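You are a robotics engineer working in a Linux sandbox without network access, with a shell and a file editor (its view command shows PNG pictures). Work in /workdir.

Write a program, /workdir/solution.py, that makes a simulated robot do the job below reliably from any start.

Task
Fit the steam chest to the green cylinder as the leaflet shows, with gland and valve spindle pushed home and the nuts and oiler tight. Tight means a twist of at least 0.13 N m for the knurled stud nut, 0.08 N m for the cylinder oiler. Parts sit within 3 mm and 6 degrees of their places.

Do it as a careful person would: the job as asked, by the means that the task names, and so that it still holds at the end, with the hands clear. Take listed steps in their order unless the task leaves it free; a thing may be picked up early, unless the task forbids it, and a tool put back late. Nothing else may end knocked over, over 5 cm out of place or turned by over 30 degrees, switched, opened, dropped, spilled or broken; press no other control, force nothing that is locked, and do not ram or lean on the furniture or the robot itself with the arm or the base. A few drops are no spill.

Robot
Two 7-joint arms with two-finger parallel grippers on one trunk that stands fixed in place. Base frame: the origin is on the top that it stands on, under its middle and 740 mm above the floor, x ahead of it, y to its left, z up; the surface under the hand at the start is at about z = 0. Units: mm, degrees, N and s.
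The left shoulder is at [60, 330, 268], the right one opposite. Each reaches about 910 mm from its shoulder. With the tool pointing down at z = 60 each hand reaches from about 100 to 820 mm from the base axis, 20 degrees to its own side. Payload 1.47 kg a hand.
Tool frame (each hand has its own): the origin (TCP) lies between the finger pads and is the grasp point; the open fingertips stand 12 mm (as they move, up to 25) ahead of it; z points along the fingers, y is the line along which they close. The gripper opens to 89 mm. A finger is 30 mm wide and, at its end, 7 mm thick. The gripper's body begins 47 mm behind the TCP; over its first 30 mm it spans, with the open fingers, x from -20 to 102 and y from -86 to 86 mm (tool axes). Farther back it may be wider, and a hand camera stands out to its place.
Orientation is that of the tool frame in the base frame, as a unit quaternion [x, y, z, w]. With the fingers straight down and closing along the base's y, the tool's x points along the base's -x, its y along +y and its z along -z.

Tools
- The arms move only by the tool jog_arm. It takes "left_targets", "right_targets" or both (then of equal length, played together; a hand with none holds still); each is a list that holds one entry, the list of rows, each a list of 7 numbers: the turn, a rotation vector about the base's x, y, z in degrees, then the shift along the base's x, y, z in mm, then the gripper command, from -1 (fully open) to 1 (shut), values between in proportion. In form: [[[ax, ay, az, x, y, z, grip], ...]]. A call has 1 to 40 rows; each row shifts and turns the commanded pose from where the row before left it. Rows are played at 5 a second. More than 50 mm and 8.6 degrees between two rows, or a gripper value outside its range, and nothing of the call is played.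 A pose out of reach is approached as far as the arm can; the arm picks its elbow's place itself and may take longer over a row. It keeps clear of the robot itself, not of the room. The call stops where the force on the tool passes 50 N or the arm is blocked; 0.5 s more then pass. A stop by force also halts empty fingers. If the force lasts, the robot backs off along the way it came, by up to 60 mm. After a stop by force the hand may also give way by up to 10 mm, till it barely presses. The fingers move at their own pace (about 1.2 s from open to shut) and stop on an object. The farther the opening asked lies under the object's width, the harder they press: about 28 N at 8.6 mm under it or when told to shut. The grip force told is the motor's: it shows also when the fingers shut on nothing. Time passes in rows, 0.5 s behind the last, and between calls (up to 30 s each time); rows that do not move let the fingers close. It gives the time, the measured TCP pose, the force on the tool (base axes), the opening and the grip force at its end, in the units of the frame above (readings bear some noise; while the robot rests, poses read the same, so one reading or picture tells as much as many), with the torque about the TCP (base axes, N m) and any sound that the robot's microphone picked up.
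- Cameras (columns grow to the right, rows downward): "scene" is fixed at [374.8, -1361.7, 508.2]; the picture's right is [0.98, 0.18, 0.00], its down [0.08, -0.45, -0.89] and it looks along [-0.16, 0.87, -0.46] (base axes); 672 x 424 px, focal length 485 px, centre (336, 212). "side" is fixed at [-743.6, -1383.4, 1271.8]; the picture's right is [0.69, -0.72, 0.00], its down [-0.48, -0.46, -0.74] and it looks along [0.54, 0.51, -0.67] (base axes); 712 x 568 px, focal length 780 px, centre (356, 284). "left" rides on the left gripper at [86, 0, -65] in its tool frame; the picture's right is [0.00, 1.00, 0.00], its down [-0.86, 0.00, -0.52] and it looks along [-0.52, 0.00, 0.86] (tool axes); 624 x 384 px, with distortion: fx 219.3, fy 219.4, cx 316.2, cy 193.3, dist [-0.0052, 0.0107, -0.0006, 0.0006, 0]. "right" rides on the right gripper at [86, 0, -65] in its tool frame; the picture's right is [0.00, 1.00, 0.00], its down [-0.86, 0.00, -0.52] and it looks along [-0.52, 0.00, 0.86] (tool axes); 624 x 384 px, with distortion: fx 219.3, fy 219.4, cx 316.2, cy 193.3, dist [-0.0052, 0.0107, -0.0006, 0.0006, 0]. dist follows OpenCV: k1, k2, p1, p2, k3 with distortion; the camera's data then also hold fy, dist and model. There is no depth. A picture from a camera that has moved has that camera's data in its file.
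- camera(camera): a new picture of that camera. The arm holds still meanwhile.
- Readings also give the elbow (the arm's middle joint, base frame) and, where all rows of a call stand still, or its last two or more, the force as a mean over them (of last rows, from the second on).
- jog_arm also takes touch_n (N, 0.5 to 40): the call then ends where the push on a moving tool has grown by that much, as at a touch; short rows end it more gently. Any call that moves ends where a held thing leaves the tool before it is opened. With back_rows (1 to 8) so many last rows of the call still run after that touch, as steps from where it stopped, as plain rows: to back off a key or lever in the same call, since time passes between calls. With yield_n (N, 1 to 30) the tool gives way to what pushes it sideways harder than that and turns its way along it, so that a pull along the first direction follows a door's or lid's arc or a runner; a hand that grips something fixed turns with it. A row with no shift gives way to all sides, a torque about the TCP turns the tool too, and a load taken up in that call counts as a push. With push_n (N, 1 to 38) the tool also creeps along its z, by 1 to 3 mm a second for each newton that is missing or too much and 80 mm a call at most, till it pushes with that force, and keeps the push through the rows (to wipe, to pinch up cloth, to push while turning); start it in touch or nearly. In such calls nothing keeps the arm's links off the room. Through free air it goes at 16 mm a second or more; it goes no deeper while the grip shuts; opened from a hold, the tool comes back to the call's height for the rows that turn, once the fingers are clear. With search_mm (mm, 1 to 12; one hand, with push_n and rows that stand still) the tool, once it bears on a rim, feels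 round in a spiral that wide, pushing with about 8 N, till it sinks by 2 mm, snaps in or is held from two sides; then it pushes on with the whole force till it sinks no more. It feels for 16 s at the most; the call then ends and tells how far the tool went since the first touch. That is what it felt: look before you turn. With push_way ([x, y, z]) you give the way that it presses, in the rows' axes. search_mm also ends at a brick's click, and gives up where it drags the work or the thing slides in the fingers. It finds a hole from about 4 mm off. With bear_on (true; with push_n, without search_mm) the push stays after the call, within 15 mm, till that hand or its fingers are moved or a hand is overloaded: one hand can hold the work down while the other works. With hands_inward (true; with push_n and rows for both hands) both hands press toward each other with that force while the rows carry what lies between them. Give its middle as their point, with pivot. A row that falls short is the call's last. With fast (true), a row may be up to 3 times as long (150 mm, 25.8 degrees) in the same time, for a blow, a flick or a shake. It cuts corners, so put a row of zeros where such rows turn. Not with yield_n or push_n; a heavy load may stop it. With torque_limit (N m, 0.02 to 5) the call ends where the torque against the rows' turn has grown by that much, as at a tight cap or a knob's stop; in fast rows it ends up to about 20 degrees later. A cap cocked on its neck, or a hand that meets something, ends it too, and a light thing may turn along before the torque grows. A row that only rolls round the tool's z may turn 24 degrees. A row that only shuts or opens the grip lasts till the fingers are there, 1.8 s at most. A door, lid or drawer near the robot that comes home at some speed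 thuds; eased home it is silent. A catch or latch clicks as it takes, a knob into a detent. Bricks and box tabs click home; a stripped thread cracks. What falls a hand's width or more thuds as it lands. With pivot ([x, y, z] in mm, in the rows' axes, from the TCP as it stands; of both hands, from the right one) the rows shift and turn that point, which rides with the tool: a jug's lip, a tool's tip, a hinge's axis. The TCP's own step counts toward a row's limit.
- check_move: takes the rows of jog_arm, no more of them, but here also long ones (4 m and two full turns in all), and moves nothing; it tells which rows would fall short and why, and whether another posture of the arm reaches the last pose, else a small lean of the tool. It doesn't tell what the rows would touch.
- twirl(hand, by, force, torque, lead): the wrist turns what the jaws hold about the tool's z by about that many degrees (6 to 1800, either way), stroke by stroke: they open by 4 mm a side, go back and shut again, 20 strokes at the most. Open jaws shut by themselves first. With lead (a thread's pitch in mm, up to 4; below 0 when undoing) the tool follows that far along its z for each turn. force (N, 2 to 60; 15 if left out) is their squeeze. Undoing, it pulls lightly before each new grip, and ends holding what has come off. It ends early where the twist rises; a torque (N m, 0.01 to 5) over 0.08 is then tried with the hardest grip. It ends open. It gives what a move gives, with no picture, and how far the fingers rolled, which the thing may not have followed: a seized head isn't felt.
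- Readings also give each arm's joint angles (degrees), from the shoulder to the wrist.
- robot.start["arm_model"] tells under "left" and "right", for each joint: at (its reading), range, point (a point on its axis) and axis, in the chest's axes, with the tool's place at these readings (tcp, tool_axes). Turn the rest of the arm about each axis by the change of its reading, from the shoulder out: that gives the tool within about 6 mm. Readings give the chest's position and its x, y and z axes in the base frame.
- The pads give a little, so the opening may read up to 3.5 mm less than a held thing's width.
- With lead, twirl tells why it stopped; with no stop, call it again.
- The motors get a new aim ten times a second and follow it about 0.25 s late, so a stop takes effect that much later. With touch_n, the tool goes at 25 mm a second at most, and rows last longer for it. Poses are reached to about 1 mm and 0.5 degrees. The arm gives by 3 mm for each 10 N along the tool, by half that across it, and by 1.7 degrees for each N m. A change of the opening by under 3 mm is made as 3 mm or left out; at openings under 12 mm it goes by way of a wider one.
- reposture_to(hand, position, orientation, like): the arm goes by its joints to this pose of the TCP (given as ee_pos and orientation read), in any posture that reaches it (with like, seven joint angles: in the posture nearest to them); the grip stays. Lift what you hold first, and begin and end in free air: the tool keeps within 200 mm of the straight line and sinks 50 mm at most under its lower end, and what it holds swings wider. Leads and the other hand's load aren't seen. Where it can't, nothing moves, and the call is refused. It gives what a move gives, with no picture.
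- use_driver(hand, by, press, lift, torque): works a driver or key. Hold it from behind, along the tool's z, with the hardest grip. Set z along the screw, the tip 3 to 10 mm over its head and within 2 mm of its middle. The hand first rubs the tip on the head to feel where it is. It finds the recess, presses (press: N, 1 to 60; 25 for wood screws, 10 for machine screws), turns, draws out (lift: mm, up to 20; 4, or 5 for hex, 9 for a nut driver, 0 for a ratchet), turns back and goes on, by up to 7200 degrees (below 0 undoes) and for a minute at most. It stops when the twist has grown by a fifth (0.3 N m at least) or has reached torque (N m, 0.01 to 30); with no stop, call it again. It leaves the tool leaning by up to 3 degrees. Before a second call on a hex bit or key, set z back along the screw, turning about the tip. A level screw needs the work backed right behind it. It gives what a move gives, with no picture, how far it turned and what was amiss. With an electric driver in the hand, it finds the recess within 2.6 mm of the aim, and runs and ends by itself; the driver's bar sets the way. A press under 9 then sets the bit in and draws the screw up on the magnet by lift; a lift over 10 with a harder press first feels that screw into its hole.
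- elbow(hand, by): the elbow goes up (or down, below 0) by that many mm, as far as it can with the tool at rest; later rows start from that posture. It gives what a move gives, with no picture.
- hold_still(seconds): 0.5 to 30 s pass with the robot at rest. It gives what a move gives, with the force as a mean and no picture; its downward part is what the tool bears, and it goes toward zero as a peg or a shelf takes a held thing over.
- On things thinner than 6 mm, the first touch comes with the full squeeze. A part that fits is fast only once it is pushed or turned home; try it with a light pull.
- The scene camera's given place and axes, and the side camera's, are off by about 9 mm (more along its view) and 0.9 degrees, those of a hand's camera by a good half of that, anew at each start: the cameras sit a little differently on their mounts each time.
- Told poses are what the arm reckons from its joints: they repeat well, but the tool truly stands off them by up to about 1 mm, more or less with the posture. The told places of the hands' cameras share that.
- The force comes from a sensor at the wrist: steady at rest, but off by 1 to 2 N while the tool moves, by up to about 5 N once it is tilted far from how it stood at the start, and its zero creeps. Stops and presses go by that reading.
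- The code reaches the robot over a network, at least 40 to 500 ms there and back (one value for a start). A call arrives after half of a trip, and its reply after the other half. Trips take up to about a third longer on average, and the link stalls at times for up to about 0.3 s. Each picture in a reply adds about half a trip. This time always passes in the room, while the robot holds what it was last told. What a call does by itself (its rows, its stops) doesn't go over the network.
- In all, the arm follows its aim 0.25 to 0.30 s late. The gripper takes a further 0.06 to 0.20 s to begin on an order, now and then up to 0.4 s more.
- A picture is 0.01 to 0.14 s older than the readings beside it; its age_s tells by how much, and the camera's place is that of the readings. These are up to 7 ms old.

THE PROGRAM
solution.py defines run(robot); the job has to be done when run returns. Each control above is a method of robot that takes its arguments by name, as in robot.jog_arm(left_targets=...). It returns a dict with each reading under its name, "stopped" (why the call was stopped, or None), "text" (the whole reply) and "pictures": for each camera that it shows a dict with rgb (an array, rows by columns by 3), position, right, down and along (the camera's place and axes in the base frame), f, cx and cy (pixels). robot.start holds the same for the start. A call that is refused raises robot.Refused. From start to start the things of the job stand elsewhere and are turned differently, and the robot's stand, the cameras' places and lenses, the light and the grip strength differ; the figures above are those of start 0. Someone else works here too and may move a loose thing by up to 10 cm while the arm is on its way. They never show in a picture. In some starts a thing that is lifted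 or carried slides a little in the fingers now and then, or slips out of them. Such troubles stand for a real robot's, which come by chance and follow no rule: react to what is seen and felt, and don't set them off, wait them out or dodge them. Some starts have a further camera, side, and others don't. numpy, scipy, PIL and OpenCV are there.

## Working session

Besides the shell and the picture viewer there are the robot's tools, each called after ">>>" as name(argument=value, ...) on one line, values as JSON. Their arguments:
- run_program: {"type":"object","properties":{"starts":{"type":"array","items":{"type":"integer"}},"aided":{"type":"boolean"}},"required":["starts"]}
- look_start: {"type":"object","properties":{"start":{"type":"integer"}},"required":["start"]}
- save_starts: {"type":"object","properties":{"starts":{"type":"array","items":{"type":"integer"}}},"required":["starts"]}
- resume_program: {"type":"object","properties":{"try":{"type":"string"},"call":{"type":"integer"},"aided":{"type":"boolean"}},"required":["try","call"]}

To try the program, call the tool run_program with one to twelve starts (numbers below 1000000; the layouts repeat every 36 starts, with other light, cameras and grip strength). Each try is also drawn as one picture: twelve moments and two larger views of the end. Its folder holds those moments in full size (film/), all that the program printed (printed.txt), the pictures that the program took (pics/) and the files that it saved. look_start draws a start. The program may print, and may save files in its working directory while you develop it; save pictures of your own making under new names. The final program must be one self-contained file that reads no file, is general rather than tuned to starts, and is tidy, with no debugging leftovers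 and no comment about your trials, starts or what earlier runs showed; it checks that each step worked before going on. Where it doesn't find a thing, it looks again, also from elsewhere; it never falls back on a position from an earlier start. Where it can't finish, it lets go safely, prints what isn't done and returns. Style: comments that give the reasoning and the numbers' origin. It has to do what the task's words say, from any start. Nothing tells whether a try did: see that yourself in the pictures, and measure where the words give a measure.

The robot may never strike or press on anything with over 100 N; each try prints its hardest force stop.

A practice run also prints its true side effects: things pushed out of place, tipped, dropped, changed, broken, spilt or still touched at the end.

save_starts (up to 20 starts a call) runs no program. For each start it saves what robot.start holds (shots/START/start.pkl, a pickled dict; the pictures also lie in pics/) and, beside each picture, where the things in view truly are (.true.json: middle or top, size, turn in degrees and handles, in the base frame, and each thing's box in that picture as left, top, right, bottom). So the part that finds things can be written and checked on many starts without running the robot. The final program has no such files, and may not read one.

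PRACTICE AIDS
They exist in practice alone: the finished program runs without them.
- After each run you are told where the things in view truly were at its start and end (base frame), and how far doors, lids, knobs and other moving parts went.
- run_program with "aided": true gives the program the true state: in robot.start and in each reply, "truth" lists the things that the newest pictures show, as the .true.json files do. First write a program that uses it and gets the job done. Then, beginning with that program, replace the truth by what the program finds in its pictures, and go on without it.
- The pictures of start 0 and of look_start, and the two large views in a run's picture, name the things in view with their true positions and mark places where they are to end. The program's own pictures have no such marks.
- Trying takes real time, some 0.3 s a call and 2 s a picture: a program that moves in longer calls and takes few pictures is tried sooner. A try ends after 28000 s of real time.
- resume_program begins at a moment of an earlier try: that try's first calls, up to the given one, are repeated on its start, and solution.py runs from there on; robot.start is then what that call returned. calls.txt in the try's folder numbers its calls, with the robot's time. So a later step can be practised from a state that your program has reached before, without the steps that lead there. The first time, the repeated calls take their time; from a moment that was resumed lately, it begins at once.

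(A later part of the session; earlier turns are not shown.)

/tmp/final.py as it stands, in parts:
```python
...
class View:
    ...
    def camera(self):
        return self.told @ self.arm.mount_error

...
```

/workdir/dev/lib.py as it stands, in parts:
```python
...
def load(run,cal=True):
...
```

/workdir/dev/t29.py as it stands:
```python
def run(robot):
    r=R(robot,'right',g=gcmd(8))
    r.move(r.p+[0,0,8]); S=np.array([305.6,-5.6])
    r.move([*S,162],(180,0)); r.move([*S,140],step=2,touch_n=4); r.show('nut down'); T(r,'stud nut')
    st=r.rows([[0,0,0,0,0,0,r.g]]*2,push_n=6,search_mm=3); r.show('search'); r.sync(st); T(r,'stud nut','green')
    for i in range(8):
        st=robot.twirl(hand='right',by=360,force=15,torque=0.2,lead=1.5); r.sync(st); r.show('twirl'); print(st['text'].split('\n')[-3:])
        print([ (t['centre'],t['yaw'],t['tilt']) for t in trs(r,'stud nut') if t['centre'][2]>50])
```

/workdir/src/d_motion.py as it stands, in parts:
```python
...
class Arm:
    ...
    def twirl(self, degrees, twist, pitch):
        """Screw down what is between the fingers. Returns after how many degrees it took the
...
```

```bash
cd /workdir; grep -n -B3 -A6 "get_free" runs/073_start1257/log.txt | cut -c1-200; echo; grep "twirl\|=====" runs/071_start1252/log.txt | awk '/nut 3/{f=1} /nut 4/{f=0} f' | cut -c1-330; echo;  grep "assembly\|=====" runs/071_start1256/log.txt | cut -c1-120
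```

```text
21-19 check left 11 left hand would fall short: row 2 (row 2: the arm would meet the robot's body; short by 51.0 mm and 0.0 degrees; another posture of the arm reaches the last pose)
22-20 check left 2 left hand would fall short: row 2 (row 2: the arm would meet the robot's body; short by 56.0 mm and 0.0 degrees; another posture of the arm reaches the last pose)
23-21 check left 1 every row is in reach
24:   # get_free
25-22 256s jog_a l 2  [124.3 127.3  59.8 127.2  20.1   0.1] e [0.1 0.5 0.3] F [0.4, -0.1, -6.4] T [0.0, 0.04, 0.01] w 58.1 J7 -47.0 el 219  
26-23 258s elbow l  {'by': 300} [123.8 127.3  59.9 127.2  20.1   0.1] e [-0.4  0.4  0.4] F [0.2, -0.2, -6.7] T [0.03, 0.03, 0.01] w 58.1 J7 -29.7 el 445  
27-24 check left 11 every row is in reach
28-25 264s jog_a l 25  [296.4  -0.8 170.5 -90.3  19.9   0. ] e [ 0.6  0.3 -0.3] F [-0.1, 0.0, -6.5] T [0.03, 0.01, 0.03] w 58.1 J7 86.1 el 385  
29-26 camera left
30-   # assembly [296.1   14.    -0.26 -90.49   0.03  -0.03] 0.84 241

===== 10 nut 3 cpu 60 real 1974
463 1620s twirl r  {'by': 1200, 'force': 20, 'torque': 0.14, 'lead': 0.8} [ 274.1 -125.2  144.7   19.    -0.3    0.4] e [-0.8 -0.4 -3.1] F [0.0, -2.6, 0.0] T [0.4, -0.01, 0.0] w 27.9 J7 174.8 el 508  ['fingers rolled: 990.0', 'strokes: 7']
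465 1692s twirl r  {'by': 1200, 'force': 20, 'torque': 0.14, 'lead': 0.8} [ 274.1 -125.3  141.6   18.5   -0.7    0.5] e [-0.5  1.1 -3.1] F [0.0, -2.8, 0.4] T [0.43, 0.0, 0.0] w 27.5 J7 174.7 el 508  ['fingers rolled: 1080.0', 'strokes: 7']
467 1726s twirl r  {'by': 1200, 'force': 20, 'torque': 0.14, 'lead': 0.8} [ 274.  -124.9  141.4  113.3   -0.1    0.2] e [-0.6  1.5 -2. ] F [-0.2, -2.4, 0.5] T [0.37, -0.04, 0.0] w 27.9 J7 92.2 el 537 the twist at the wrist rose to the torque asked for ['fingers rolled: 119.0', 'strokes: 4']
469 1734s twirl r  {'by': 45, 'force': 20, 'torque': 0.19, 'lead': 0.8} [ 273.9 -126.1  143.3   67.8   -0.1    0.2] e [-0.7  0.3 -0.1] F [-0.1, -2.4, 0.2] T [0.37, 0.0, -0.01] w 27.9 J7 131.7 el 524  ['fingers rolled: 45.0', 'strokes: 1']
470 1742s twirl r  {'by': 45, 'force': 20, 'torque': 0.15, 'lead': 0.8} [ 273.7 -125.4  143.2   23.1   -0.1    0.1] e [-0.2  0.7 -0.1] F [-0.2, -2.4, 0.0] T [0.36, -0.03, 0.01] w 27.9 J7 170.3 el 505  ['fingers rolled: 45.0', 'strokes: 1']
472 1766s twirl r  {'by': 1200, 'force': 20, 'torque': 0.14, 'lead': 0.8} [ 274.4 -126.   143.6  111.6   -0.1    0.1] e [-0.2  0.4  0.2] F [-0.1, -2.4, 0.7] T [0.36, -0.01, 0.01] w 27.9 J7 93.0 el 535 the twist at the wrist rose to the torque asked for ['fingers rolled: 63.0', 'strokes: 3']
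473 1774s twirl r  {'by': 45, 'force': 20, 'torque': 0.19, 'lead': 0.8} [ 274.  -125.8  143.3   66.6   -0.     0.2] e [-0.4  0.2 -0.3] F [0.0, -2.0, 0.6] T [0.29, 0.01, -0.01] w 27.9 J7 132.2 el 522  ['fingers rolled: 45.0', 'strokes: 1']
474 1788s twirl r  {'by': 45, 'force': 20, 'torque': 0.15, 'lead': 0.8} [ 274.1 -124.7  143.4   82.8   -0.1    0.2] e [0.1 1.1 0.1] F [0.0, -2.8, 0.3] T [0.42, 0.0, 0.0] w 27.5 J7 118.5 el 528  ['fingers rolled: 45.0', 'strokes: 2']
476 1836s twirl r  {'by': 1200, 'force': 20, 'torque': 0.14, 'lead': 0.8} [ 274.  -124.8  141.3  109.3    0.1    0.1] e [-0.6  1.6 -2.1] F [0.0, -2.5, 0.8] T [0.37, 0.01, 0.0] w 27.5 J7 91.9 el 528 the twist at the wrist rose to the torque asked for ['fingers rolled: 372.0', 'strokes: 5']
478 1844s twirl r  {'by': 45, 'force': 20, 'torque': 0.19, 'lead': 0.8} [ 274.6 -126.3  142.8   64.2    0.2   -0.1] e [ 0.   0.1 -0.6] F [-0.3, -2.5, 0.9] T [0.36, -0.04, 0.0] w 27.5 J7 132.0 el 514  ['fingers rolled: 45.0', 'strokes: 1']
479 1859s twirl r  {'by': 45, 'force': 20, 'torque': 0.15, 'lead': 0.8} [ 274.1 -124.7  143.9   80.2    0.1    0.2] e [-0.5  1.6  1.1] F [0.2, -2.6, 1.0] T [0.37, 0.04, 0.01] w 26.9 J7 118.5 el 522  ['fingers rolled: 45.0', 'strokes: 2']
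481 1874s twirl r  {'by': 1200, 'force': 20, 'torque': 0.14, 'lead': 0.8} [ 273.2 -126.6  143.4   54.    -0.1   -0.1] e [-1.4 -0.2 -0.5] F [-0.2, -2.5, 0.6] T [0.37, -0.03, 0.01] w 27.9 J7 141.3 el 510 the twist at the wrist rose to the torque asked for ['fingers rolled: 17.0', 'strokes: 2']
483 1896s twirl r  {'by': 45, 'force': 20, 'torque': 0.19, 'lead': 0.8} [ 273.7 -126.2  142.8   60.1   -0.3    0.2] e [-0.9  0.2 -0.6] F [0.0, -2.6, 1.2] T [0.38, 0.0, 0.0] w 27.9 J7 136.9 el 517  ['fingers rolled: 45.0', 'strokes: 3']
484 1910s twirl r  {'by': 45, 'force': 20, 'torque': 0.15, 'lead': 0.8} [ 274.  -125.5  142.7   76.2   -0.2    0.1] e [ 0.3  0.7 -0.1] F [0.1, -2.7, 1.3] T [0.4, 0.01, 0.0] w 27.9 J7 123.3 el 524  ['fingers rolled: 45.0', 'strokes: 2']

===== 1 the first gasket cpu 0 real 0
   # assembly [298.05  15.84  -0.57 -89.6    0.05  -0.03] 0.83 323
   # assembly [301.24  20.57   0.78 -91.8    0.03  -0.  ] 0.5 305
===== 2 the slide valve cpu 29 real 239
   # assembly [302.29  20.41  -0.38 -93.72  -0.06  -0.05] 0.75 357
   # assembly [302.4   20.4   -0.27 -93.61  -0.06  -0.05] 0.77 217
   # assembly [302.    20.27  -0.49 -93.76  -0.04  -0.04] 0.78 306
===== 3 the chest cpu 32 real 295
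   # assembly [302.55  20.33  -0.08 -93.55   0.03  -0.11] 0.85 285
   # assembly [302.57  20.3   -0.22 -93.66   0.01  -0.04] 0.77 189
===== 4 the gland cpu 39 real 358
   # assembly [301.7   20.79   0.39 -93.56   0.     0.  ] 0.79 318
   # assembly [302.34  20.4    0.52 -94.11   0.04  -0.01] 0.72 104
   # assembly [302.19  20.47   0.63 -94.19   0.05  -0.01] 0.84 86
   # assembly [302.47  20.13   0.49 -93.83   0.08  -0.06] 0.74 329
===== 5 the valve spindle cpu 43 real 409
   # assembly [299.72  20.02   0.17 -94.08  -0.    -0.01] 0.77 171
   # assembly [299.68  19.96   0.09 -94.11   0.    -0.02] 0.75 201
===== 6 the second gasket cpu 48 real 500
   # assembly [302.5   20.38  -0.27 -93.91   0.04  -0.01] 0.71 313
   # assembly [302.54  20.32  -0.33 -93.85   0.05  -0.  ] 0.75 267
===== 7 the cover cpu 52 real 560
   # assembly [302.5   20.39  -0.18 -93.88   0.02  -0.  ] 0.8 278
   # assembly [302.7   20.25  -0.31 -93.76   0.02   0.02] 0.78 124
===== 8 nut 1 cpu 54 real 600
   # assembly [302.32  19.79   0.2  -93.71  -0.02   0.01] 0.66 290
   # assembly [302.57  19.61   0.28 -93.6   -0.02   0.02] 0.63 272
===== 9 nut 2 cpu 103 real 1063
   # assembly [302.43  19.92   0.26 -93.58   0.03  -0.05] 0.86 341
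   # assembly [302.35  20.01   0.38 -93.65  -0.    -0.06] 0.87 314
===== 10 nut 3 cpu 108 real 1492
   # assembly [300.    20.55   0.58 -94.07  -0.01  -0.01] 0.74 384
   # assembly [299.76  20.69   0.16 -94.26   0.02   0.  ] 0.75 359
===== 11 nut 4 cpu 115 real 1828
   # assembly [300.16  20.84  -0.48 -94.14   0.05   0.03] 0.85 313
   # assembly [300.19  20.44  -0.55 -94.25   0.02   0.01] 0.85 300
===== 12 the oiler cpu 119 real 2178
   # assembly [299.73  20.54   0.29 -94.19   0.01  -0.  ] 0.84 391
   # assembly [299.5   20.98   0.14 -94.13   0.01   0.  ] 0.84 383
   # assembly [299.09  20.11   0.86 -94.5    0.04   0.02] 0.8 431
===== 12 the valve spindle cpu 126 real 2454
   # assembly [299.25  20.41  -0.19 -94.05   0.03   0.03] 0.77 229
```

```bash
cd /workdir && ls runs/071_start1252 | grep -v "^v0\|^s[01]"; python - <<'EOF'
import pickle,glob
f=sorted(glob.glob('runs/071_start1252/v*.pkl'))[-1]
d=pickle.load(open(f,'rb'))
for t in d['truth']:
    if 'nut' in t['name'] or 'oiler' in t['name']: print(t)
EOF
for s in 1247 1248 1249 1250 1251 1252 1253 1254 1255 1256 1258; do echo $s $(grep -c twirl runs/071_start$s/log.txt) $(grep "twirl" runs/071_start$s/log.txt | grep "'torque': 0.19" | grep -c "rose to") / $(grep "twirl" runs/071_start$s/log.txt | grep -c "'torque': 0.19") " 0.145:" $(grep "twirl" runs/071_start$s/log.txt | grep "'by': 45, 'force': 20, 'torque': 0.15" | grep -c "rose to") / $(grep "twirl" runs/071_start$s/log.txt | grep -c "'by': 45, 'force': 20, 'torque': 0.15"); done; ls dev; ls notes* 2>/dev/null
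```

```text
calls.txt
film
film.png
log.txt
pics
printed.txt
solution.py
{'name': 'cylinder oiler', 'centre': [296.0, -85.0, 145.0], 'size': [26.0, 26.0, 38.0], 'yaw': 100.0, 'tilt': 0, 'foot_top_z': [126.0, 164.0]}
{'name': 'knurled stud nut', 'centre': [317.0, -126.0, 122.0], 'size': [18.0, 18.0, 12.0], 'yaw': 18.0, 'tilt': 0, 'foot_top_z': [116.0, 128.0]}
{'name': 'knurled stud nut', 'centre': [274.0, -125.0, 122.0], 'size': [18.0, 18.0, 12.0], 'yaw': 47.0, 'tilt': 0, 'foot_top_z': [116.0, 128.0]}
{'name': 'knurled stud nut', 'centre': [317.0, -46.0, 122.0], 'size': [18.0, 18.0, 12.0], 'yaw': 61.0, 'tilt': 0, 'foot_top_z': [116.0, 128.0]}
{'name': 'knurled stud nut', 'centre': [274.0, -45.0, 122.0], 'size': [18.0, 18.0, 12.0], 'yaw': 122.0, 'tilt': 0, 'foot_top_z': [116.0, 128.0]}
1247 23 0 / 4  0.145: 4 / 4
1248 38 0 / 9  0.145: 9 / 9
1249 32 0 / 7  0.145: 5 / 7
1250 30 2 / 6  0.145: 6 / 6
1251 33 0 / 7  0.145: 6 / 7
1252 60 0 / 16  0.145: 0 / 16
1253 30 2 / 6  0.145: 5 / 6
1254 33 0 / 7  0.145: 7 / 7
1255 60 0 / 16  0.145: 0 / 16
1256 30 2 / 6  0.145: 4 / 6
1258 24 1 / 4  0.145: 4 / 4
L
S
aid.py
b.sh
base0.py
base1.py
ed.py
final.py
handpic.py
lay.py
lib.py
m.png
m1.py
m2.py
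m3.py
m4.py
m5.py
m6.py
m7.py
meas.py
mo.py
mont.py
mp.py
n1.py
n2.py
n3.py
n4.py
pk2png.py
q1.py
q10.py
q11.py
q2.py
q3.py
q4.py
q5.py
q6.py
q7.py
q8.py
q9.py
r1.py
r2.py
r3.py
r4.py
r5.py
r6.py
run.py
shim.py
t10.py
t11.py
t12.py
t13.py
t14.py
t15.py
t16.py
t17.py
t18.py
t19.py
t20.py
t21.py
t22.py
t24.py
t25.py
t26.py
t27.py
t28.py
t29.py
t30.py
t31.py
t32.py
t33.py
t34.py
t9.py
u1.py
u2.py
w1.py
w2.py
w3.py
x1.py
x10.py
x11.py
x12.py
x13.py
x14.py
x15.py
x16.py
x17.py
x2.py
x3.py
x4.py
x5.py
x6.py
x7.py
x8.py
x9.py
y1.py
y2.py
z1.py
z2.py
z3.py
z4.py
z5.py
z6.py
z7.py
z8.py
z9.py
```

```bash
cd /workdir && awk '/===== 1 /{f=1} /===== 2/{f=0} f' runs/071_start1256/log.txt | tail -32 | cut -c1-230
```

```text
55 105s jog_a l 14 {'touch_n': 6} [226.5 328.6  39.8 -75.3 -19.9  -0.2] e [ 0.3 -0.2  1. ] F [0.3, -0.3, 0.0] T [0.05, 0.04, 0.02] w 28.1 J7 147.3 el 544  
56 106s jog_a l 1  [226.4 328.6  39.8 -75.3 -19.9  -0.2] e [ 0.1 -0.2  0.8] F [0.3, -0.1, 0.0] T [0.01, 0.05, 0.02] w 14.0 J7 147.3 el 544  
57 107s jog_a l 2  [226.4 328.3  45.8 -75.3 -19.9  -0.2] e [ 0.1 -0.5  0.8] F [0.1, -0.3, -0.5] T [0.04, 0.0, -0.01] w 14.0 J7 146.5 el 539  
58 108s jog_a l 4  [226.  327.9  71.5 -75.3 -19.8  -0.3] e [-0.3 -0.9  0.5] F [0.0, -0.1, -0.9] T [0.03, -0.01, 0.0] w 14.0 J7 144.5 el 519  
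59 check left 15 every row is in reach
60 115s jog_a l 30  [296.4  83.7 157.8  90.6 -20.3  -0.1] e [-1.2 -1.4 -0. ] F [0.4, -0.4, -0.3] T [0.07, 0.07, -0.02] w 14.0 J7 -21.3 el 479  
61 camera left
   # assembly [298.05  15.84  -0.57 -89.6    0.05  -0.03] 0.83 323
62 117s jog_a l 5  [275.5  21.2 160.9  90.7 -20.1  -0.1] e [-0.5 -0.8  0.4] F [0.1, -0.2, -0.7] T [0.02, 0.04, -0.01] w 14.0 J7 -13.7 el 512  
63 118s jog_a l 2 {'touch_n': 5} [275.6  21.1 154.6  90.6 -20.2  -0. ] e [-0.4 -0.9  0.6] F [0.4, -0.1, -0.6] T [0.02, 0.07, -0.03] w 14.0 J7 -13.9 el 514  
64 119s jog_a l 1  [276.   22.6 154.4  90.6 -20.2  -0. ] e [-0.2  0.1  0.3] F [0.3, -0.2, -0.8] T [0.02, 0.06, -0.02] w 14.0 J7 -14.1 el 513  
65 120s jog_a l 1  [276.1  22.5 154.5  90.6 -20.2  -0. ] e [-0.1  0.5  0.4] F [0.2, -0.2, -0.8] T [0.02, 0.05, -0.01] w 14.0 J7 -14.1 el 513  
66 120s jog_a l 1  [275.7  21.  154.3  90.6 -20.2  -0. ] e [-0.4 -0.6  0.2] F [0.2, -0.1, -0.8] T [0.01, 0.05, -0.01] w 14.0 J7 -14.0 el 514  
67 122s jog_a l 38 {'touch_n': 3} [275.7  20.9 149.6  90.6 -20.2  -0. ] e [-0.4 -0.7 40.5] F [0.5, -0.6, 0.4] T [0.05, 0.07, -0.02] w 14.0 J7 -14.2 el 516 stopped in row 6 (left hand): the force on the tool changed by as much as w
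   # slide gasket 51.6 [ 0.3  -0.5   1.2   0.04  0.02 -0.01]
68 128s jog_a l 24 {'push_n': 3, 'push_way': [-0.0, 0.0, -1.0]} [275.6  21.9 133.9  90.5 -20.   -0.2] e [ -0.1   1.  -15.7] F [0.2, 0.0, -0.7] T [0.01, 0.06, -0.01] w 14.0 J7 -14.8 el 522  
69 129s jog_a l 34 {'touch_n': 3} [275.9  21.9 132.7  90.5 -20.1  -0.3] e [ 0.2  1.  39.1] F [0.2, 0.1, -0.1] T [-0.03, 0.07, -0.02] w 14.0 J7 -15.0 el 523 stopped in row 3 (left hand): the force on the tool changed by as much as 
   # slide gasket 34.8 [ 0.    0.2   0.7  -0.04  0.02 -0.01]
70 134s jog_a l 24 {'push_n': 3, 'push_way': [-0.0, 0.0, -1.0]} [275.8  22.1 122.6  90.4 -20.   -0.2] e [ -0.1   0.2 -10.1] F [0.3, -0.2, -0.6] T [0.04, 0.07, -0.02] w 14.0 J7 -15.9 el 527  
71 137s jog_a l 20 {'touch_n': 3} [275.5  22.  112.   90.4 -20.   -0.2] e [-0.4  0.1 12.9] F [0.3, 0.2, -0.9] T [-0.01, 0.07, -0.02] w 14.0 J7 -16.5 el 531 stopped in row 11 (left hand): the force on the tool changed by as much as
   # slide gasket 14.0 [ 0.1   0.3  -0.1  -0.02  0.02 -0.01]
72 142s jog_a l 24 {'push_n': 3, 'push_way': [-0.0, 0.0, -1.0]} [275.3  22.2 106.6  90.3 -20.1  -0.4] e [-0.2  0.2 -5.4] F [-0.3, 0.4, 0.1] T [0.02, 0.05, 0.01] w 14.0 J7 -17.2 el 533  
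73 143s jog_a l 3 {'touch_n': 3} [275.3  22.2 106.6  90.2 -20.1  -0.4] e [-0.2  0.2  2.7] F [0.1, 0.1, 0.3] T [0.01, 0.07, -0.02] w 14.0 J7 -17.2 el 533 stopped in row 2 (left hand): the force on the tool changed by as much as was
   # slide gasket 8.7 [-0.1   0.2   1.1   0.    0.02 -0.01]
74 144s jog_a l 1  [275.3  22.2 106.6  90.2 -20.   -0.3] e [0. 0. 0.] F [0.4, -0.2, 0.0] T [0.02, 0.06, -0.02] w 26.0 J7 -17.2 el 533  
75 146s jog_a l 3  [275.8  21.7 116.6  90.2 -20.   -0.3] e [ 0.6 -0.5  0. ] F [0.2, 0.0, -0.1] T [0.0, 0.03, -0.01] w 26.0 J7 -16.8 el 530  
76 147s jog_a l 3  [275.2  21.7 151.7  90.2 -20.   -0.3] e [ 0.2 -0.5  0.1] F [0.1, 0.1, 0.0] T [-0.01, 0.02, -0.01] w 26.0 J7 -15.9 el 519  
77 check left 1 every row is in reach
78 148s jog_a l 2  [297.6  85.4 137.1  90.7 -19.8   0. ] e [-0.   0.  -0.2] F [0.2, 0.0, -0.3] T [0.0, 0.05, -0.02] w 88.8 J7 -23.1 el 493  
79 camera left
   # assembly [301.24  20.57   0.78 -91.8    0.03  -0.  ] 0.5 305
   # seated gasket [ 0.29  1.12 -0.72] 1.6826263846280074 0.97 0.96
```

```bash
cd /workdir && grep -l "twirl\|torque_limit" dev/*.py; for f in runs/0[5-7]*/log.txt; do a=$(grep "twirl" $f | grep "'by': 45, 'force': 20, 'torque': 0.15" | grep -c "rose to"); b=$(grep "twirl" $f | grep -c "'by': 45, 'force': 20, 'torque': 0.15"); if [ $b -gt 0 ]; then echo -n "$(echo $f | sed 's/runs.//; s/_start/:/; s/.log.txt//') $a/$b; "; fi; done; echo; grep -n "def hand_shape" -A28 src/a_shapes.py; grep -n "def tip_reach" -A5 src/a_shapes.py
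```

```text
dev/t29.py
dev/x3.py
dev/x4.py
050:9 6/11; 059:1010 4/4; 059:1030 5/6; 059:1033 6/7; 059:1043 4/4; 060:1081 6/8; 060:1083 4/4; 060:1085 1/1; 060:1088 6/6; 060:1094 7/10; 060:1097 4/4; 061:1092 2/3; 062:1120 5/6; 062:1122 4/4; 062:1123 5/8; 062:1125 5/6; 062:1126 5/8; 062:1127 5/5; 062:1129 6/8; 062:1131 1/1; 062:1132 4/4; 062:1134 4/5; 062:1135 5/11; 068:1152 4/4; 068:1164 4/7; 068:1167 1/14; 068:1172 7/7; 068:1173 4/5; 068:1176 3/8; 068:1178 6/6; 068:1179 7/10; 068:1180 4/9; 068:1181 4/4; 071:1247 4/4; 071:1248 9/9; 071:1249 5/7; 071:1250 6/6; 071:1251 6/7; 071:1252 0/16; 071:1253 5/6; 071:1254 7/7; 071:1255 0/16; 071:1256 4/6; 071:1258 4/4; 
394:def hand_shape(opening, whole=True):
395-    """The hand in its tool frame; unless whole, only what its own camera can see of it."""
396-    s = Shape()
397-    half, tip = opening / 2, tip_reach(opening)
398-    knuckle = (half + 55 - 0.14 * opening, -35 - 0.37 * opening)
399-    link = [(half, tip - 42), (half + 17, tip - 42), knuckle, (50, -95), (half / 2, -50)]
400-    for side in (-1, 1):
401-        s.box(None, (-15, 15), (side * half, side * (half + 7)), (tip - 42, tip))
402-        s.box(None, (-12, 12), (side * (half + 7), side * (half + 14)), (tip - 42, tip - 8))
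403-        s.solid(None, [(x, side * y, z) for x in (-15, 15) for y, z in link])
404-    s.solid(None, [(side * x, y, z) for side in (-1, 1) for y in (-52, 52)
405-                   for x, z in ((21, -47), (30, -77), (40, -170))])
406-    if whole:
407-        s.box(None, (74, 108), (-24, 24), (-100, -60))      # the camera
408-        s.box(None, (-63, -35), (-20, 20), (-122, -82))     # a box opposite it
409-        s.lathe(None, ORIGIN, Z, [(-200, 50), (-170, 46)], sides=8, outlined=False)
410-        # The forearm ends 76 mm beside the tool's axis, on a side that the robot chooses.
411-        s.lathe(None, ORIGIN, Z, [(-295, 100), (-247, 125), (-200, 100)], outlined=False)
412-    return s
413-
414-
415-class Thing:
416-    def __init__(self, kind, at, shape=None):
417-        self.kind, self.pose = kind, at
418-        self.shape = shape or SHAPES[kind]
419-        self.score = 0.0        # how well it matched the pictures in which it was found
420-        self.lost = False       # then the pose only tells where it was last known to be
421-        self.stand = None       # the wood on which it was laid out, until it is taken off
422-        self.failed_grips = []  # an arm and a tool pose each
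387:def tip_reach(opening):
388-    """How far the fingertips stand ahead of the TCP: they swing on 55 mm links, and are
389-    12 mm ahead when fully open and 25 mm at the most."""
390-    return np.sqrt(55 ** 2 - (opening / 2 - 9) ** 2) - 30
391-
392-
```

```bash
cd /workdir && grep "twirl\|=====" runs/071_start1252/log.txt | awk '/nut 1/{f=1} /nut 2/{f=0} f' | cut -c1-330 | sed "s/'force': 20, //; s/, 'lead': 0.8//; s/the twist at the wrist//" ; grep "twirl\|=====" runs/071_start1255/log.txt | awk '/nut 1/{f=1} /nut 2/{f=0} f' | cut -c1-330 | sed "s/'force': 20, //; s/, 'lead': 0.8//; s/the twist at the wrist//"
```

```text
===== 8 nut 1 cpu 52 real 784
365 819s twirl r  {'by': 1200, 'torque': 0.14} [ 316.6 -125.5  145.2   19.2    0.1    0.3] e [-1.7 -1.  -2.6] F [0.3, -1.5, 0.1] T [0.21, 0.06, -0.01] w 27.5 J7 175.0 el 534  ['fingers rolled: 1010.0', 'strokes: 7']
367 890s twirl r  {'by': 1200, 'torque': 0.14} [ 317.3 -125.2  142.2   18.3   -0.5    0.4] e [-0.1 -0.6 -3. ] F [0.1, -1.6, 0.0] T [0.24, 0.03, -0.01] w 27.5 J7 175.3 el 534  ['fingers rolled: 1080.0', 'strokes: 7']
369 956s twirl r  {'by': 1200, 'torque': 0.14} [ 317.3 -125.   141.8  145.7    0.1   -0.1] e [-0.1 -0.4 -2.4] F [-0.2, -1.2, 0.0] T [0.17, -0.03, -0.01] w 27.5 J7 44.3 el 522  rose to the torque asked for ['fingers rolled: 363.0', 'strokes: 8']
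371 965s twirl r  {'by': 45, 'torque': 0.19} [ 317.2 -124.2  143.6  100.7    0.2   -0.1] e [-0.2  0.4 -0.6] F [0.2, -1.6, 0.2] T [0.23, 0.03, -0.01] w 27.5 J7 91.3 el 528  ['fingers rolled: 45.0', 'strokes: 1']
372 974s twirl r  {'by': 45, 'torque': 0.15} [ 317.8 -124.4  143.8   55.9    0.3   -0. ] e [ 0.6 -0.2  0.2] F [0.2, -1.3, 0.3] T [0.21, 0.03, -0.01] w 26.9 J7 135.7 el 526  ['fingers rolled: 45.0', 'strokes: 1']
373 1016s twirl r  {'by': 1200, 'torque': 0.14} [ 317.1 -125.3  142.7  164.     0.2    0. ] e [-0.7 -0.9 -1.1] F [0.1, -1.7, 0.0] T [0.25, 0.02, -0.01] w 26.9 J7 42.0 el 555  rose to the torque asked for ['fingers rolled: 223.0', 'strokes: 5']
375 1024s twirl r  {'by': 45, 'torque': 0.19} [ 317.  -125.   143.7  119.2    0.3    0. ] e [-0.4 -0.4 -0.5] F [0.1, -1.5, 0.0] T [0.22, 0.01, -0.02] w 27.9 J7 83.5 el 550  ['fingers rolled: 45.0', 'strokes: 1']
376 1032s twirl r  {'by': 45, 'torque': 0.15} [ 317.3 -124.7  143.6   74.3    0.     0. ] e [ 0.3  0.3 -0.1] F [0.0, -1.6, 0.0] T [0.24, 0.02, -0.02] w 27.9 J7 125.3 el 545  ['fingers rolled: 45.0', 'strokes: 1']
377 1058s twirl r  {'by': 1200, 'torque': 0.14} [ 316.4 -124.8  142.7  163.7   -0.2    0.1] e [-0.9 -0.1 -0.9] F [-0.1, -1.3, -0.1] T [0.18, 0.0, -0.02] w 27.9 J7 44.0 el 555  rose to the torque asked for ['fingers rolled: 63.0', 'strokes: 3']
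379 1066s twirl r  {'by': 45, 'torque': 0.19} [ 317.1 -125.1  144.   118.4    0.1   -0.1] e [-0.3 -0.5 -0.2] F [0.1, -1.6, -0.1] T [0.24, 0.03, -0.02] w 27.9 J7 86.1 el 552  ['fingers rolled: 45.0', 'strokes: 1']
380 1074s twirl r  {'by': 45, 'torque': 0.15} [ 317.3 -124.6  143.6   73.7    0.2    0. ] e [ 0.2  0.5 -0.4] F [-0.1, -2.0, -0.1] T [0.3, -0.01, -0.01] w 27.9 J7 126.5 el 546  ['fingers rolled: 45.0', 'strokes: 1']
381 1106s twirl r  {'by': 1200, 'torque': 0.14} [ 317.  -125.2  142.7  160.1    0.1   -0.1] e [-0.3 -0.6 -0.9] F [0.4, -1.9, 0.3] T [0.28, 0.06, -0.01] w 27.9 J7 48.0 el 556  rose to the torque asked for ['fingers rolled: 59.0', 'strokes: 4']
383 1114s twirl r  {'by': 45, 'torque': 0.19} [ 317.  -124.7  144.1  115.5    0.2   -0.1] e [-0.4 -0.1 -0.1] F [0.0, -1.4, 0.0] T [0.2, 0.0, -0.02] w 27.9 J7 89.0 el 553  ['fingers rolled: 45.0', 'strokes: 1']
384 1123s twirl r  {'by': 45, 'torque': 0.15} [ 317.4 -124.6  143.9   70.5    0.     0. ] e [ 0.4  0.1 -0.2] F [0.0, -1.5, 0.5] T [0.23, 0.0, -0.01] w 27.9 J7 130.0 el 547  ['fingers rolled: 45.0', 'strokes: 1']
===== 8 nut 1 cpu 49 real 604
318 598s twirl r  {'by': 1200, 'torque': 0.14} [ 317.  -225.1  146.8   -0.6    0.3    0.9] e [-0.9  0.  -1.2] F [0.1, 0.1, 0.6] T [-0.02, 0.01, -0.02] w 28.1 J7 174.6 el 503  ['fingers rolled: 1020.0', 'strokes: 7']
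320 668s twirl r  {'by': 1200, 'torque': 0.14} [ 317.6 -224.9  143.9   -1.7   -0.     0.3] e [-0.3  0.2 -2.9] F [0.2, 0.5, 1.3] T [-0.08, 0.01, -0.01] w 28.1 J7 175.7 el 504  ['fingers rolled: 1080.0', 'strokes: 7']
321 727s twirl r  {'by': 1200, 'torque': 0.14} [ 317.3 -224.1  142.3  135.4    0.5    0.1] e [-0.3  0.8 -1.6] F [0.0, 0.5, 1.2] T [-0.09, -0.01, -0.01] w 27.1 J7 45.0 el 523  rose to the torque asked for ['fingers rolled: 381.0', 'strokes: 7']
323 735s twirl r  {'by': 45, 'torque': 0.19} [ 317.9 -224.6  144.1   90.5    0.     0. ] e [ 0.   0.5 -0.4] F [0.1, 0.6, 0.9] T [-0.09, 0.0, 0.0] w 28.1 J7 89.3 el 519  ['fingers rolled: 45.0', 'strokes: 1']
324 742s twirl r  {'by': 45, 'torque': 0.15} [ 318.  -225.2  144.5   45.8    0.     0. ] e [ 0.1 -0.6  0.4] F [0.1, 0.7, 0.9] T [-0.12, 0.0, -0.01] w 28.1 J7 130.7 el 511  ['fingers rolled: 45.0', 'strokes: 1']
325 766s twirl r  {'by': 1200, 'torque': 0.14} [ 317.9 -225.   143.9  147.4    0.4   -0. ] e [-0.1  0.2 -0.6] F [0.0, 0.8, 1.3] T [-0.13, 0.0, -0.01] w 28.1 J7 43.0 el 538  rose to the torque asked for ['fingers rolled: 70.0', 'strokes: 3']
326 773s twirl r  {'by': 45, 'torque': 0.19} [ 317.7 -225.1  143.5  102.7    0.3   -0. ] e [-0.2 -0.1 -0.4] F [0.2, 0.9, 1.0] T [-0.14, 0.02, 0.0] w 28.1 J7 83.3 el 532  ['fingers rolled: 45.0', 'strokes: 1']
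327 781s twirl r  {'by': 45, 'torque': 0.15} [ 317.7 -224.7  143.3   57.6    0.3    0.3] e [ 0.   0.4 -0.2] F [0.2, 0.7, 0.9] T [-0.11, 0.03, 0.0] w 28.1 J7 123.2 el 523  ['fingers rolled: 45.0', 'strokes: 1']
329 818s twirl r  {'by': 1200, 'torque': 0.14} [ 317.8 -224.5  143.4  136.    -0.6    0.5] e [-0.1  0.6 -1.1] F [-0.2, 0.3, 1.2] T [-0.06, -0.04, 0.0] w 27.1 J7 56.4 el 538  rose to the torque asked for ['fingers rolled: 242.0', 'strokes: 4']
331 825s twirl r  {'by': 45, 'torque': 0.19} [ 317.7 -224.7  144.2   91.1   -0.2    0.2] e [-0.2  0.4 -0.3] F [0.1, 0.3, 1.3] T [-0.06, 0.01, 0.0] w 28.1 J7 95.1 el 532  ['fingers rolled: 45.0', 'strokes: 1']
332 832s twirl r  {'by': 45, 'torque': 0.15} [ 317.7 -224.9  144.2   45.8    0.     0.1] e [ 0.  -0.2  0. ] F [-0.3, 0.5, 1.7] T [-0.09, -0.05, 0.0] w 28.1 J7 134.3 el 520  ['fingers rolled: 45.0', 'strokes: 1']
333 857s twirl r  {'by': 1200, 'torque': 0.14} [ 317.5 -224.6  144.6  146.6    0.1    0.1] e [-0.2  0.3  0.4] F [0.1, 0.5, 1.2] T [-0.07, 0.01, 0.0] w 28.1 J7 46.2 el 539  rose to the torque asked for ['fingers rolled: 70.0', 'strokes: 3']
334 864s twirl r  {'by': 45, 'torque': 0.19} [ 317.7 -224.4  144.3  101.7    0.2   -0. ] e [ 0.2  0.2 -0.3] F [0.1, 0.5, 0.9] T [-0.09, 0.02, 0.0] w 28.1 J7 85.7 el 533  ['fingers rolled: 45.0', 'strokes: 1']
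335 872s twirl r  {'by': 45, 'torque': 0.15} [ 318.  -224.5  144.    56.6   -0.1    0.1] e [ 0.3 -0.1 -0.3] F [0.2, 0.3, 1.3] T [-0.05, 0.02, -0.01] w 28.1 J7 125.3 el 524  ['fingers rolled: 45.0', 'strokes: 1']
```

```bash
cd /workdir && cat dev/x3.py dev/x4.py | cut -c1-220; grep -n "twirl" dev/t29.py | cut -c1-200; grep -l "'force': [3-6]" runs/*/log.txt; grep "twirl\|=====" runs/071_start1247/log.txt | awk '/nut 1/{f=1} /nut 3/{f=0} f' | cut -c1-330 | sed "s/'force': 20, //; s/, 'lead': 0.8//; s/the twist at the wrist//"
```

```text
def screw_down(self, plan, step, seat):
    arm=plan.arm; part=arm.holding; n=sum(p.kind=='nut' for p in self.assembly()); ih=arm.in_hand
    def left(): return float((seat - inv(self.cylinder.pose) @ arm.tool @ ih)[:3, 3] @ step.way)
    def tw(): return float(-(arm.wrench[1]-T0)@arm.tool[:3,2])
    arm.holding=None; arm.grip(plan.width+8); F0,T0=arm.wrench; turned=0; t0=arm.reply['clock']
    if n in (1,3):
        for _ in range(3):
            r=arm.robot.twirl(hand=arm.side,by=1200,force=20,torque=step.twist,lead=0.8); arm.reply=r; arm.aim=arm.tool
            note('TWIRL',round(left(),1),[l for l in r['text'].split('\n') if not l.startswith(('left','right','chest','clock'))])
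            if 'twist' in r['text'] and 'rose' in r['text']: break
        note('took',arm.reply['clock']-t0)
        return
    for stroke in range(12):
        arm.move(*arm.rolled(-160 - arm.roll), angle=24); arm.grip(0); log=[(arm.force-F0).round(1).tolist()]
        arm.relax(np.array([F0,T0]),-Z,False)
        if left()>0.5: arm.shift(-0.7*Z,touching=True)
        for goal in ((-80,0,80,160) if n==0 else (160,)):
            b=arm.roll
            if step.kind=='oiler': stopped=arm.move(*[arm.aim@pose(yaw=a) for a in np.linspace(0,goal-arm.roll,41)[1:]],angle=24,torque_limit=0.06,touching=True)
            else: stopped=arm.move(*arm.rolled(goal-arm.roll),angle=24,torque_limit=0.08,touching=True)
            turned+=arm.roll-b; log.append(((arm.force-F0).round(1).tolist(),round(tw(),3)))
            if stopped: break
        note('stroke',round(turned),round(left(),1),arm.width,log,(stopped or '')[:50])
        if stopped:
            log=[]
            for _ in range(12):
                if tw()>step.twist or arm.roll>168: break
                b=arm.roll; arm.move(*arm.rolled(3),touching=True); turned+=arm.roll-b; log.append((round(float(turned),1),round(tw(),3)))
            note('tight',log)
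            if tw()>step.twist: break
        arm.grip(plan.width+8)
    note('took',arm.reply['clock']-t0)
Job.screw_down=screw_down
# after tight: twirl again with higher twists and log the true yaw
_sd=Job.screw_down
def screw_down(self, plan, step, seat):
    _sd(self,plan,step,seat); arm=plan.arm
    def yaw():
        r=arm.robot.camera(camera=arm.side); P=(self.cylinder.pose@seat)[:3,3]
        T=[t for t in r['truth'] if KIND.get(t['name'])==step.kind]
        return min(T,key=lambda t:norm(np.array(t['centre'])-P))['yaw'] if T else None
    out=[yaw()]
    for tw in ((0.16,0.19,0.22) if step.kind=='nut' else (0.12,0.15)) if step.name in('nut 2','nut 4','the oiler') else ():
        arm.shift((0.5-self.distance_left(arm,step,seat))*Z,touching=True)
        out.append((tw,arm.twirl(120,tw,0.01),yaw()))
    note('TIGHT',step.name,out)
Job.screw_down=screw_down
7:        st=robot.twirl(hand='right',by=360,force=15,torque=0.2,lead=1.5); r.sync(st); r.show('twirl'); print(st['text'].split('\n')[-3:])
===== 8 nut 1 cpu 139 real 1102
577 1207s twirl r  {'by': 1200, 'torque': 0.14} [317.7 -24.7 144.8  69.1  -0.3   0.2] e [ 0.3 -1.  -2.8] F [-0.2, 0.0, 0.4] T [0.01, -0.01, -0.01] w 27.8 J7 155.6 el 564  ['fingers rolled: 940.0', 'strokes: 6']
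579 1270s twirl r  {'by': 1200, 'torque': 0.14} [317.6 -24.6 141.9  69.1  -0.3   0.2] e [ 0.5 -1.  -2.9] F [0.4, -0.1, 0.3] T [0.02, 0.06, -0.01] w 27.8 J7 156.1 el 564  ['fingers rolled: 900.0', 'strokes: 6']
581 1306s twirl r  {'by': 1200, 'torque': 0.14} [317.3 -24.9 142.9 164.9   0.2   0. ] e [ 0.2 -1.3 -0.6] F [-0.2, -0.3, 0.0] T [0.04, -0.02, -0.01] w 27.8 J7 61.2 el 565  rose to the torque asked for ['fingers rolled: 308.0', 'strokes: 4']
583 1324s twirl r  {'by': 45, 'torque': 0.19} [317.3 -24.5 143.4 116.9   0.3  -0.1] e [ 0.2 -0.9 -0.1] F [-0.2, -0.1, 0.1] T [0.02, -0.01, -0.02] w 26.6 J7 108.5 el 564  ['fingers rolled: 45.0', 'strokes: 2']
584 1337s twirl r  {'by': 45, 'torque': 0.15} [317.4 -24.4 143.2 107.6   0.2  -0. ] e [ 0.1  0.1 -0.2] F [0.0, -0.3, -0.4] T [0.05, 0.0, -0.02] w 27.8 J7 117.8 el 564  rose to the torque asked for ['fingers rolled: 1.0', 'strokes: 2']
===== 9 nut 2 cpu 143 real 1440
614 1457s twirl r  {'by': 1200, 'torque': 0.14} [274.6  55.3 144.5  89.7   1.    0. ] e [-0.4  0.  -3.4] F [-0.3, -0.4, 0.1] T [0.06, -0.04, -0.02] w 27.8 J7 150.9 el 561  ['fingers rolled: 1180.0', 'strokes: 7']
615 1518s twirl r  {'by': 1200, 'torque': 0.14} [274.2  55.2 143.1  89.4   0.5  -0.6] e [-0.4 -0.1 -1.4] F [-0.1, -0.5, 0.0] T [0.07, -0.01, -0.01] w 26.6 J7 152.3 el 561  ['fingers rolled: 900.0', 'strokes: 6']
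617 1542s twirl r  {'by': 1200, 'torque': 0.14} [ 274.8   55.1  144.1 -171.9    0.2   -0.2] e [-0.2 -0.2  0.4] F [-0.1, -0.5, 0.2] T [0.08, -0.02, -0.02] w 26.6 J7 52.9 el 560  rose to the torque asked for ['fingers rolled: 62.0', 'strokes: 3']
618 1558s twirl r  {'by': 45, 'torque': 0.19} [274.9  55.  143.9 131.    0.2  -0.2] e [ 0.1 -0.1 -0.2] F [-0.4, -0.7, 0.1] T [0.1, -0.05, -0.01] w 27.8 J7 110.3 el 560  ['fingers rolled: 45.0', 'strokes: 2']
619 1570s twirl r  {'by': 45, 'torque': 0.15} [274.9  54.9 143.7 127.4   0.1  -0.1] e [ 0.  -0.1 -0.2] F [-0.1, -0.8, 0.2] T [0.12, -0.01, -0.02] w 26.6 J7 113.8 el 560  rose to the torque asked for ['fingers rolled: 1.0', 'strokes: 2']
```

```bash
cd /workdir && cat > solution.py <<'EOF'
import numpy as np
def run(robot):
    def yaw():
        r=robot.camera(camera='right')
        T=[t for t in r['truth'] if 'stud nut' in t['name'] and t['centre'][2]>100]
        return [t['yaw'] for t in T]
    def tw(by,force,torque):
        r=robot.twirl(hand='right',by=by,force=force,torque=torque,lead=0.05)
        print('tw',by,force,torque,'->',r['fingers rolled'],r['strokes'],bool(r['stopped']),'z',r['right_ee_pos'][2],'yaw',yaw()); return r
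    def jog(rows,**k): return robot.jog_arm(right_targets=[rows],**k)
    def measure(n=8):
        r0=jog([[0,0,0,0,0,0,1]]*8); t0=r0['right_wrist_torque'][2]; out=[]
        for i in range(n):
            r=jog([[0,0,-1.5,0,0,0,1]]+[[0,0,0,0,0,0,1]]*3); out.append(round(r['right_wrist_torque'][2],3))
        r1=jog([[0,0,0,0,0,0,0.37]]*6)
        print('  grip',r0['right_grasp_force'],'zero',t0,r1['right_wrist_torque'][2],out,'yaw',yaw())
        jog([[0,0,1.5*n,0,0,0,0.37]]*1 if n<6 else [[0,0,0.75*n,0,0,0,0.37]]*2)
    r=robot.hold_still(seconds=.5)
    jog([[0,0,0,0,0,144-r['right_ee_pos'][2],0.37]])
    print('yaw',yaw())
    tw(45,20,.195)
    tw(45,60,.145)
    tw(45,60,.195)
    tw(45,60,.145)
    tw(45,60,.16)
    tw(45,60,.175)
    measure()
    tw(90,60,.25)
EOF
```

```text
(no output)
```

>>> resume_program(try="071_start1255", call=321, aided=true)

```text
start 1255: the program ran to its end; ended at 836 s after 29 calls; force stops 0; side effects: none; picture: runs/074_start1255/film.png
truly, at the start (base frame, mm): copper gasket middle [248.0, 164.0, 21.0], turned -111.0 degrees; steam chest middle [130.0, -15.0, 13.0], turned 23.0 degrees; slide valve middle [341.0, -25.0, 11.0], turned 68.0 degrees; brass gland middle [447.0, -230.0, 10.0], turned -41.0 degrees; valve spindle middle [131.0, -453.0, 25.0], turned -116.0 degrees; copper gasket middle [338.0, 129.0, 21.0], turned -111.0 degrees; chest cover middle [126.0, -209.0, 13.0], turned -32.0 degrees; cylinder oiler middle [320.0, -417.0, 12.0], turned 14.0 degrees; knurled stud nut middle [421.0, -102.0, 6.0], turned -52.0 degrees; knurled stud nut middle [265.0, -453.0, 6.0], turned 94.0 degrees; knurled stud nut middle [261.0, -399.0, 6.0], turned -61.0 degrees; knurled stud nut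 middle [380.0, -247.0, 6.0], turned -112.0 degrees; green cylinder middle [296.0, -204.0, 65.0], turned -90.0 degrees; double gear middle [6.0, -835.0, 19.0], turned -56.0 degrees; idler gear middle [131.0, -840.0, 19.0], turned -73.0 degrees; leaflet middle [590.0, -238.0, 133.0], turned -91.0 degrees
truly, at the end (base frame, mm): copper gasket middle [296.0, -185.0, 107.0], turned 90.0 degrees; steam chest middle [297.0, -184.0, 93.0], turned -90.0 degrees; slide valve middle [296.0, -184.0, 89.0], turned 90.0 degrees; brass gland middle [297.0, -234.0, 92.0], turned -90.0 degrees; valve spindle middle [297.0, -207.0, 92.0], turned -90.0 degrees; copper gasket middle [295.0, -185.0, 79.0], turned 90.0 degrees; chest cover middle [297.0, -184.0, 121.0], turned -90.0 degrees; cylinder oiler middle [320.0, -417.0, 12.0], turned 14.0 degrees; knurled stud nut middle [421.0, -102.0, 6.0], turned -52.0 degrees; knurled stud nut middle [265.0, -453.0, 6.0], turned 94.0 degrees; knurled stud nut middle [261.0, -399.0, 6.0], turned -61.0 degrees; knurled stud nut middle [318.0, -225.0, 122.0], turned 170.0 degrees; green cylinder middle [296.0, -204.0, 65.0], turned -90.0 degrees; leaflet middle [590.0, -238.0, 133.0], turned -91.0 degrees; spindle rest middle [129.0, -456.0, 14.0], turned -116.0 degrees; steel spoke middle [256.0, 481.0, 22.0], turned 1.0 degrees
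yaw [174.0]
tw 45 20 0.195 -> 45.0 1 False z 144.1 yaw [174.0]
tw 45 60 0.145 -> 45.0 1 False z 144.4 yaw [173.0]
tw 45 60 0.195 -> 45.0 2 False z 143.8 yaw [173.0]
tw 45 60 0.145 -> 45.0 1 False z 144.8 yaw [172.0]
tw 45 60 0.16 -> 45.0 1 False z 145.0 yaw [172.0]
tw 45 60 0.175 -> 45.0 1 False z 144.9 yaw [171.0]
  grip 20.1 zero 0.05 0.0 [0.1, -0.01, 0.02, 0.03, 0.06, 0.03, 0.04, 0.09] yaw [171.0]
tw 90 60 0.25 -> 90.0 2 False z 144.9 yaw [170.0]
```

```bash
cd /workdir; grep -h "TIGHT\|# tight" runs/*/log.txt | cut -c1-330 | head -20; grep -n '"nut"' -B2 -A8 src/a_shapes.py | sed -n 1,60p; python - <<'EOF'
import pickle
s=pickle.load(open('/workdir/shots/0/start.pkl','rb'))
print([k for k in s])
EOF
```

```text
   # tight [(np.float64(1727.7), 0.01), (np.float64(1730.7), -0.01), (np.float64(1733.6), 0.0), (np.float64(1736.6), 0.0), (np.float64(1739.5), -0.02), (np.float64(1742.2), 0.0), (np.float64(1745.2), -0.0), (np.float64(1748.5), 0.0), (np.float64(1751.2), 0.01), (np.float64(1754.3), 0.0), (np.float64(1757.3), 0.02), (np.float64(1
   # tight [(1926.0, 0.099), (1929.1, 0.09), (1931.7, 0.12), (1934.3, 0.12), (1937.2, 0.129), (1940.0, 0.13), (1943.0, 0.139), (1945.9, 0.149), (1948.4, 0.18)]
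   # tight [(2091.7, 0.11), (2094.5, 0.07), (2097.4, 0.11), (2100.1, 0.09), (2102.7, 0.16), (2105.6, 0.14), (2108.5, 0.17)]
   # tight [(1008.3, 0.12)]
   # tight [(1916.4, 0.05), (1919.1, 0.06), (1922.2, 0.08), (1925.1, 0.06), (1927.8, 0.08), (1930.8, 0.08), (1933.5, 0.089), (1936.6, 0.09), (1939.4, 0.1), (1942.2, 0.13), (1945.1, 0.1), (1947.9, 0.04)]
   # tight [(1958.1, 0.1), (1961.0, 0.12), (1963.6, 0.08), (1966.7, 0.08), (1969.6, 0.08), (1972.4, 0.08), (1975.5, 0.099), (1978.2, 0.12), (1980.9, 0.1), (1983.9, 0.14), (1986.8, 0.11), (1989.7, 0.1)]
   # tight [(1995.0, 0.06), (1997.9, 0.11), (2001.0, 0.07), (2003.9, 0.08), (2006.7, 0.079), (2009.6, 0.1), (2012.4, 0.09), (2015.4, 0.05), (2018.5, 0.071), (2021.3, 0.09), (2024.2, 0.11), (2026.9, 0.13)]
   # tight [(2032.3, 0.089), (2035.0, 0.101), (2038.2, 0.08), (2040.7, 0.091), (2043.9, 0.07), (2046.7, 0.1), (2049.5, 0.071), (2052.5, 0.071), (2055.5, 0.14), (2058.2, 0.11), (2061.3, 0.121), (2063.9, 0.11)]
   # tight [(2067.0, 0.05), (2070.2, 0.06), (2072.6, 0.07), (2075.7, 0.091), (2078.7, 0.071), (2081.8, 0.069), (2084.6, 0.07), (2087.3, 0.081), (2090.5, 0.071), (2092.8, 0.081), (2096.1, 0.121), (2098.8, 0.13)]
   # tight [(2121.7, 0.05), (2124.5, 0.11), (2127.5, 0.08), (2130.4, 0.13), (2133.4, 0.07), (2136.2, 0.11), (2139.1, 0.11), (2142.2, 0.11), (2145.1, 0.16), (2147.7, 0.18)]
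   # tight [(1061.6, 0.09), (1064.6, 0.11)]
   # tight [(2139.1, 0.11), (2142.1, 0.15), (2145.1, 0.111), (2147.9, 0.131), (2150.8, 0.129), (2153.5, 0.131), (2156.4, 0.1), (2159.7, 0.091), (2162.3, 0.131), (2165.4, 0.111), (2168.4, 0.121), (2171.6, 0.152)]
   # tight [(2176.4, 0.121), (2179.3, 0.099), (2182.2, 0.13), (2185.5, 0.1), (2188.6, 0.121), (2191.3, 0.12), (2194.1, 0.11), (2197.1, 0.131), (2200.4, 0.131), (2203.3, 0.121), (2206.7, 0.11), (2209.5, 0.08)]
   # tight [(2216.0, 0.14), (2218.7, 0.14), (2221.8, 0.1), (2224.8, 0.11), (2228.3, 0.13), (2231.2, 0.08), (2233.7, 0.11), (2236.8, 0.14), (2239.7, 0.15), (2242.7, 0.15), (2245.6, 0.12), (2248.7, 0.1)]
   # tight [(2255.4, 0.14), (2258.3, 0.12), (2261.3, 0.1), (2264.4, 0.12), (2267.3, 0.13), (2270.2, 0.04), (2273.1, 0.12), (2275.9, 0.14), (2279.3, 0.11), (2282.3, 0.16)]
   # tight [(1919.7, 0.03), (1922.0, 0.019), (1924.9, 0.06), (1927.4, 0.08), (1929.8, 0.09), (1932.8, 0.11), (1935.2, 0.07), (1937.9, 0.09), (1940.5, 0.081), (1942.7, 0.08), (1944.8, 0.09), (1947.6, 0.091)]
   # tight [(1951.7, 0.12), (1954.6, 0.13), (1957.4, 0.129), (1960.0, 0.131), (1963.3, 0.118), (1966.0, 0.109), (1968.7, 0.079), (1971.8, 0.059), (1974.8, 0.049), (1978.0, 0.09), (1980.3, 0.071), (1983.0, 0.1)]
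   # tight [(1988.0, 0.13), (1990.7, 0.118), (1993.7, 0.081), (1996.3, 0.12), (1999.6, 0.048), (2002.6, 0.09), (2005.3, 0.13), (2008.0, 0.13), (2010.7, 0.109), (2013.5, 0.011), (2016.6, 0.109), (2019.4, 0.06)]
   # tight [(2027.1, 0.129), (2030.0, 0.078), (2032.5, 0.139), (2035.4, 0.13), (2038.1, 0.129), (2041.2, 0.089), (2044.1, 0.089), (2047.0, 0.148), (2050.0, 0.178)]
   # tight [(1058.1, 0.09), (1061.0, 0.11)]
379-SHAPES = {"cylinder": cylinder_shape(), "gasket": gasket_shape(), "valve": valve_shape(),
380-          "chest": chest_shape(), "gland": gland_shape(), "spindle": spindle_shape(),
381:          "cover": cover_shape(), "nut": nut_shape(), "oiler": oiler_shape(),
382-          "rack": rack_shape(), "rest": rest_shape()}
383-
384-FULL_OPENING = 89
385-
386-
387-def tip_reach(opening):
388-    """How far the fingertips stand ahead of the TCP: they swing on 55 mm links, and are
389-    12 mm ahead when fully open and 25 mm at the most."""
['stopped', 'text', 'clock', 'left_ee_pos', 'left_orientation', 'left_force', 'left_wrist_torque', 'left_width', 'left_grasp_force', 'left_joint angles', 'left_elbow', 'right_ee_pos', 'right_orientation', 'right_force', 'right_wrist_torque', 'right_width', 'right_grasp_force', 'right_joint angles', 'right_elbow', 'chest position', 'chest axes', 'pictures', 'arm_model']
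```

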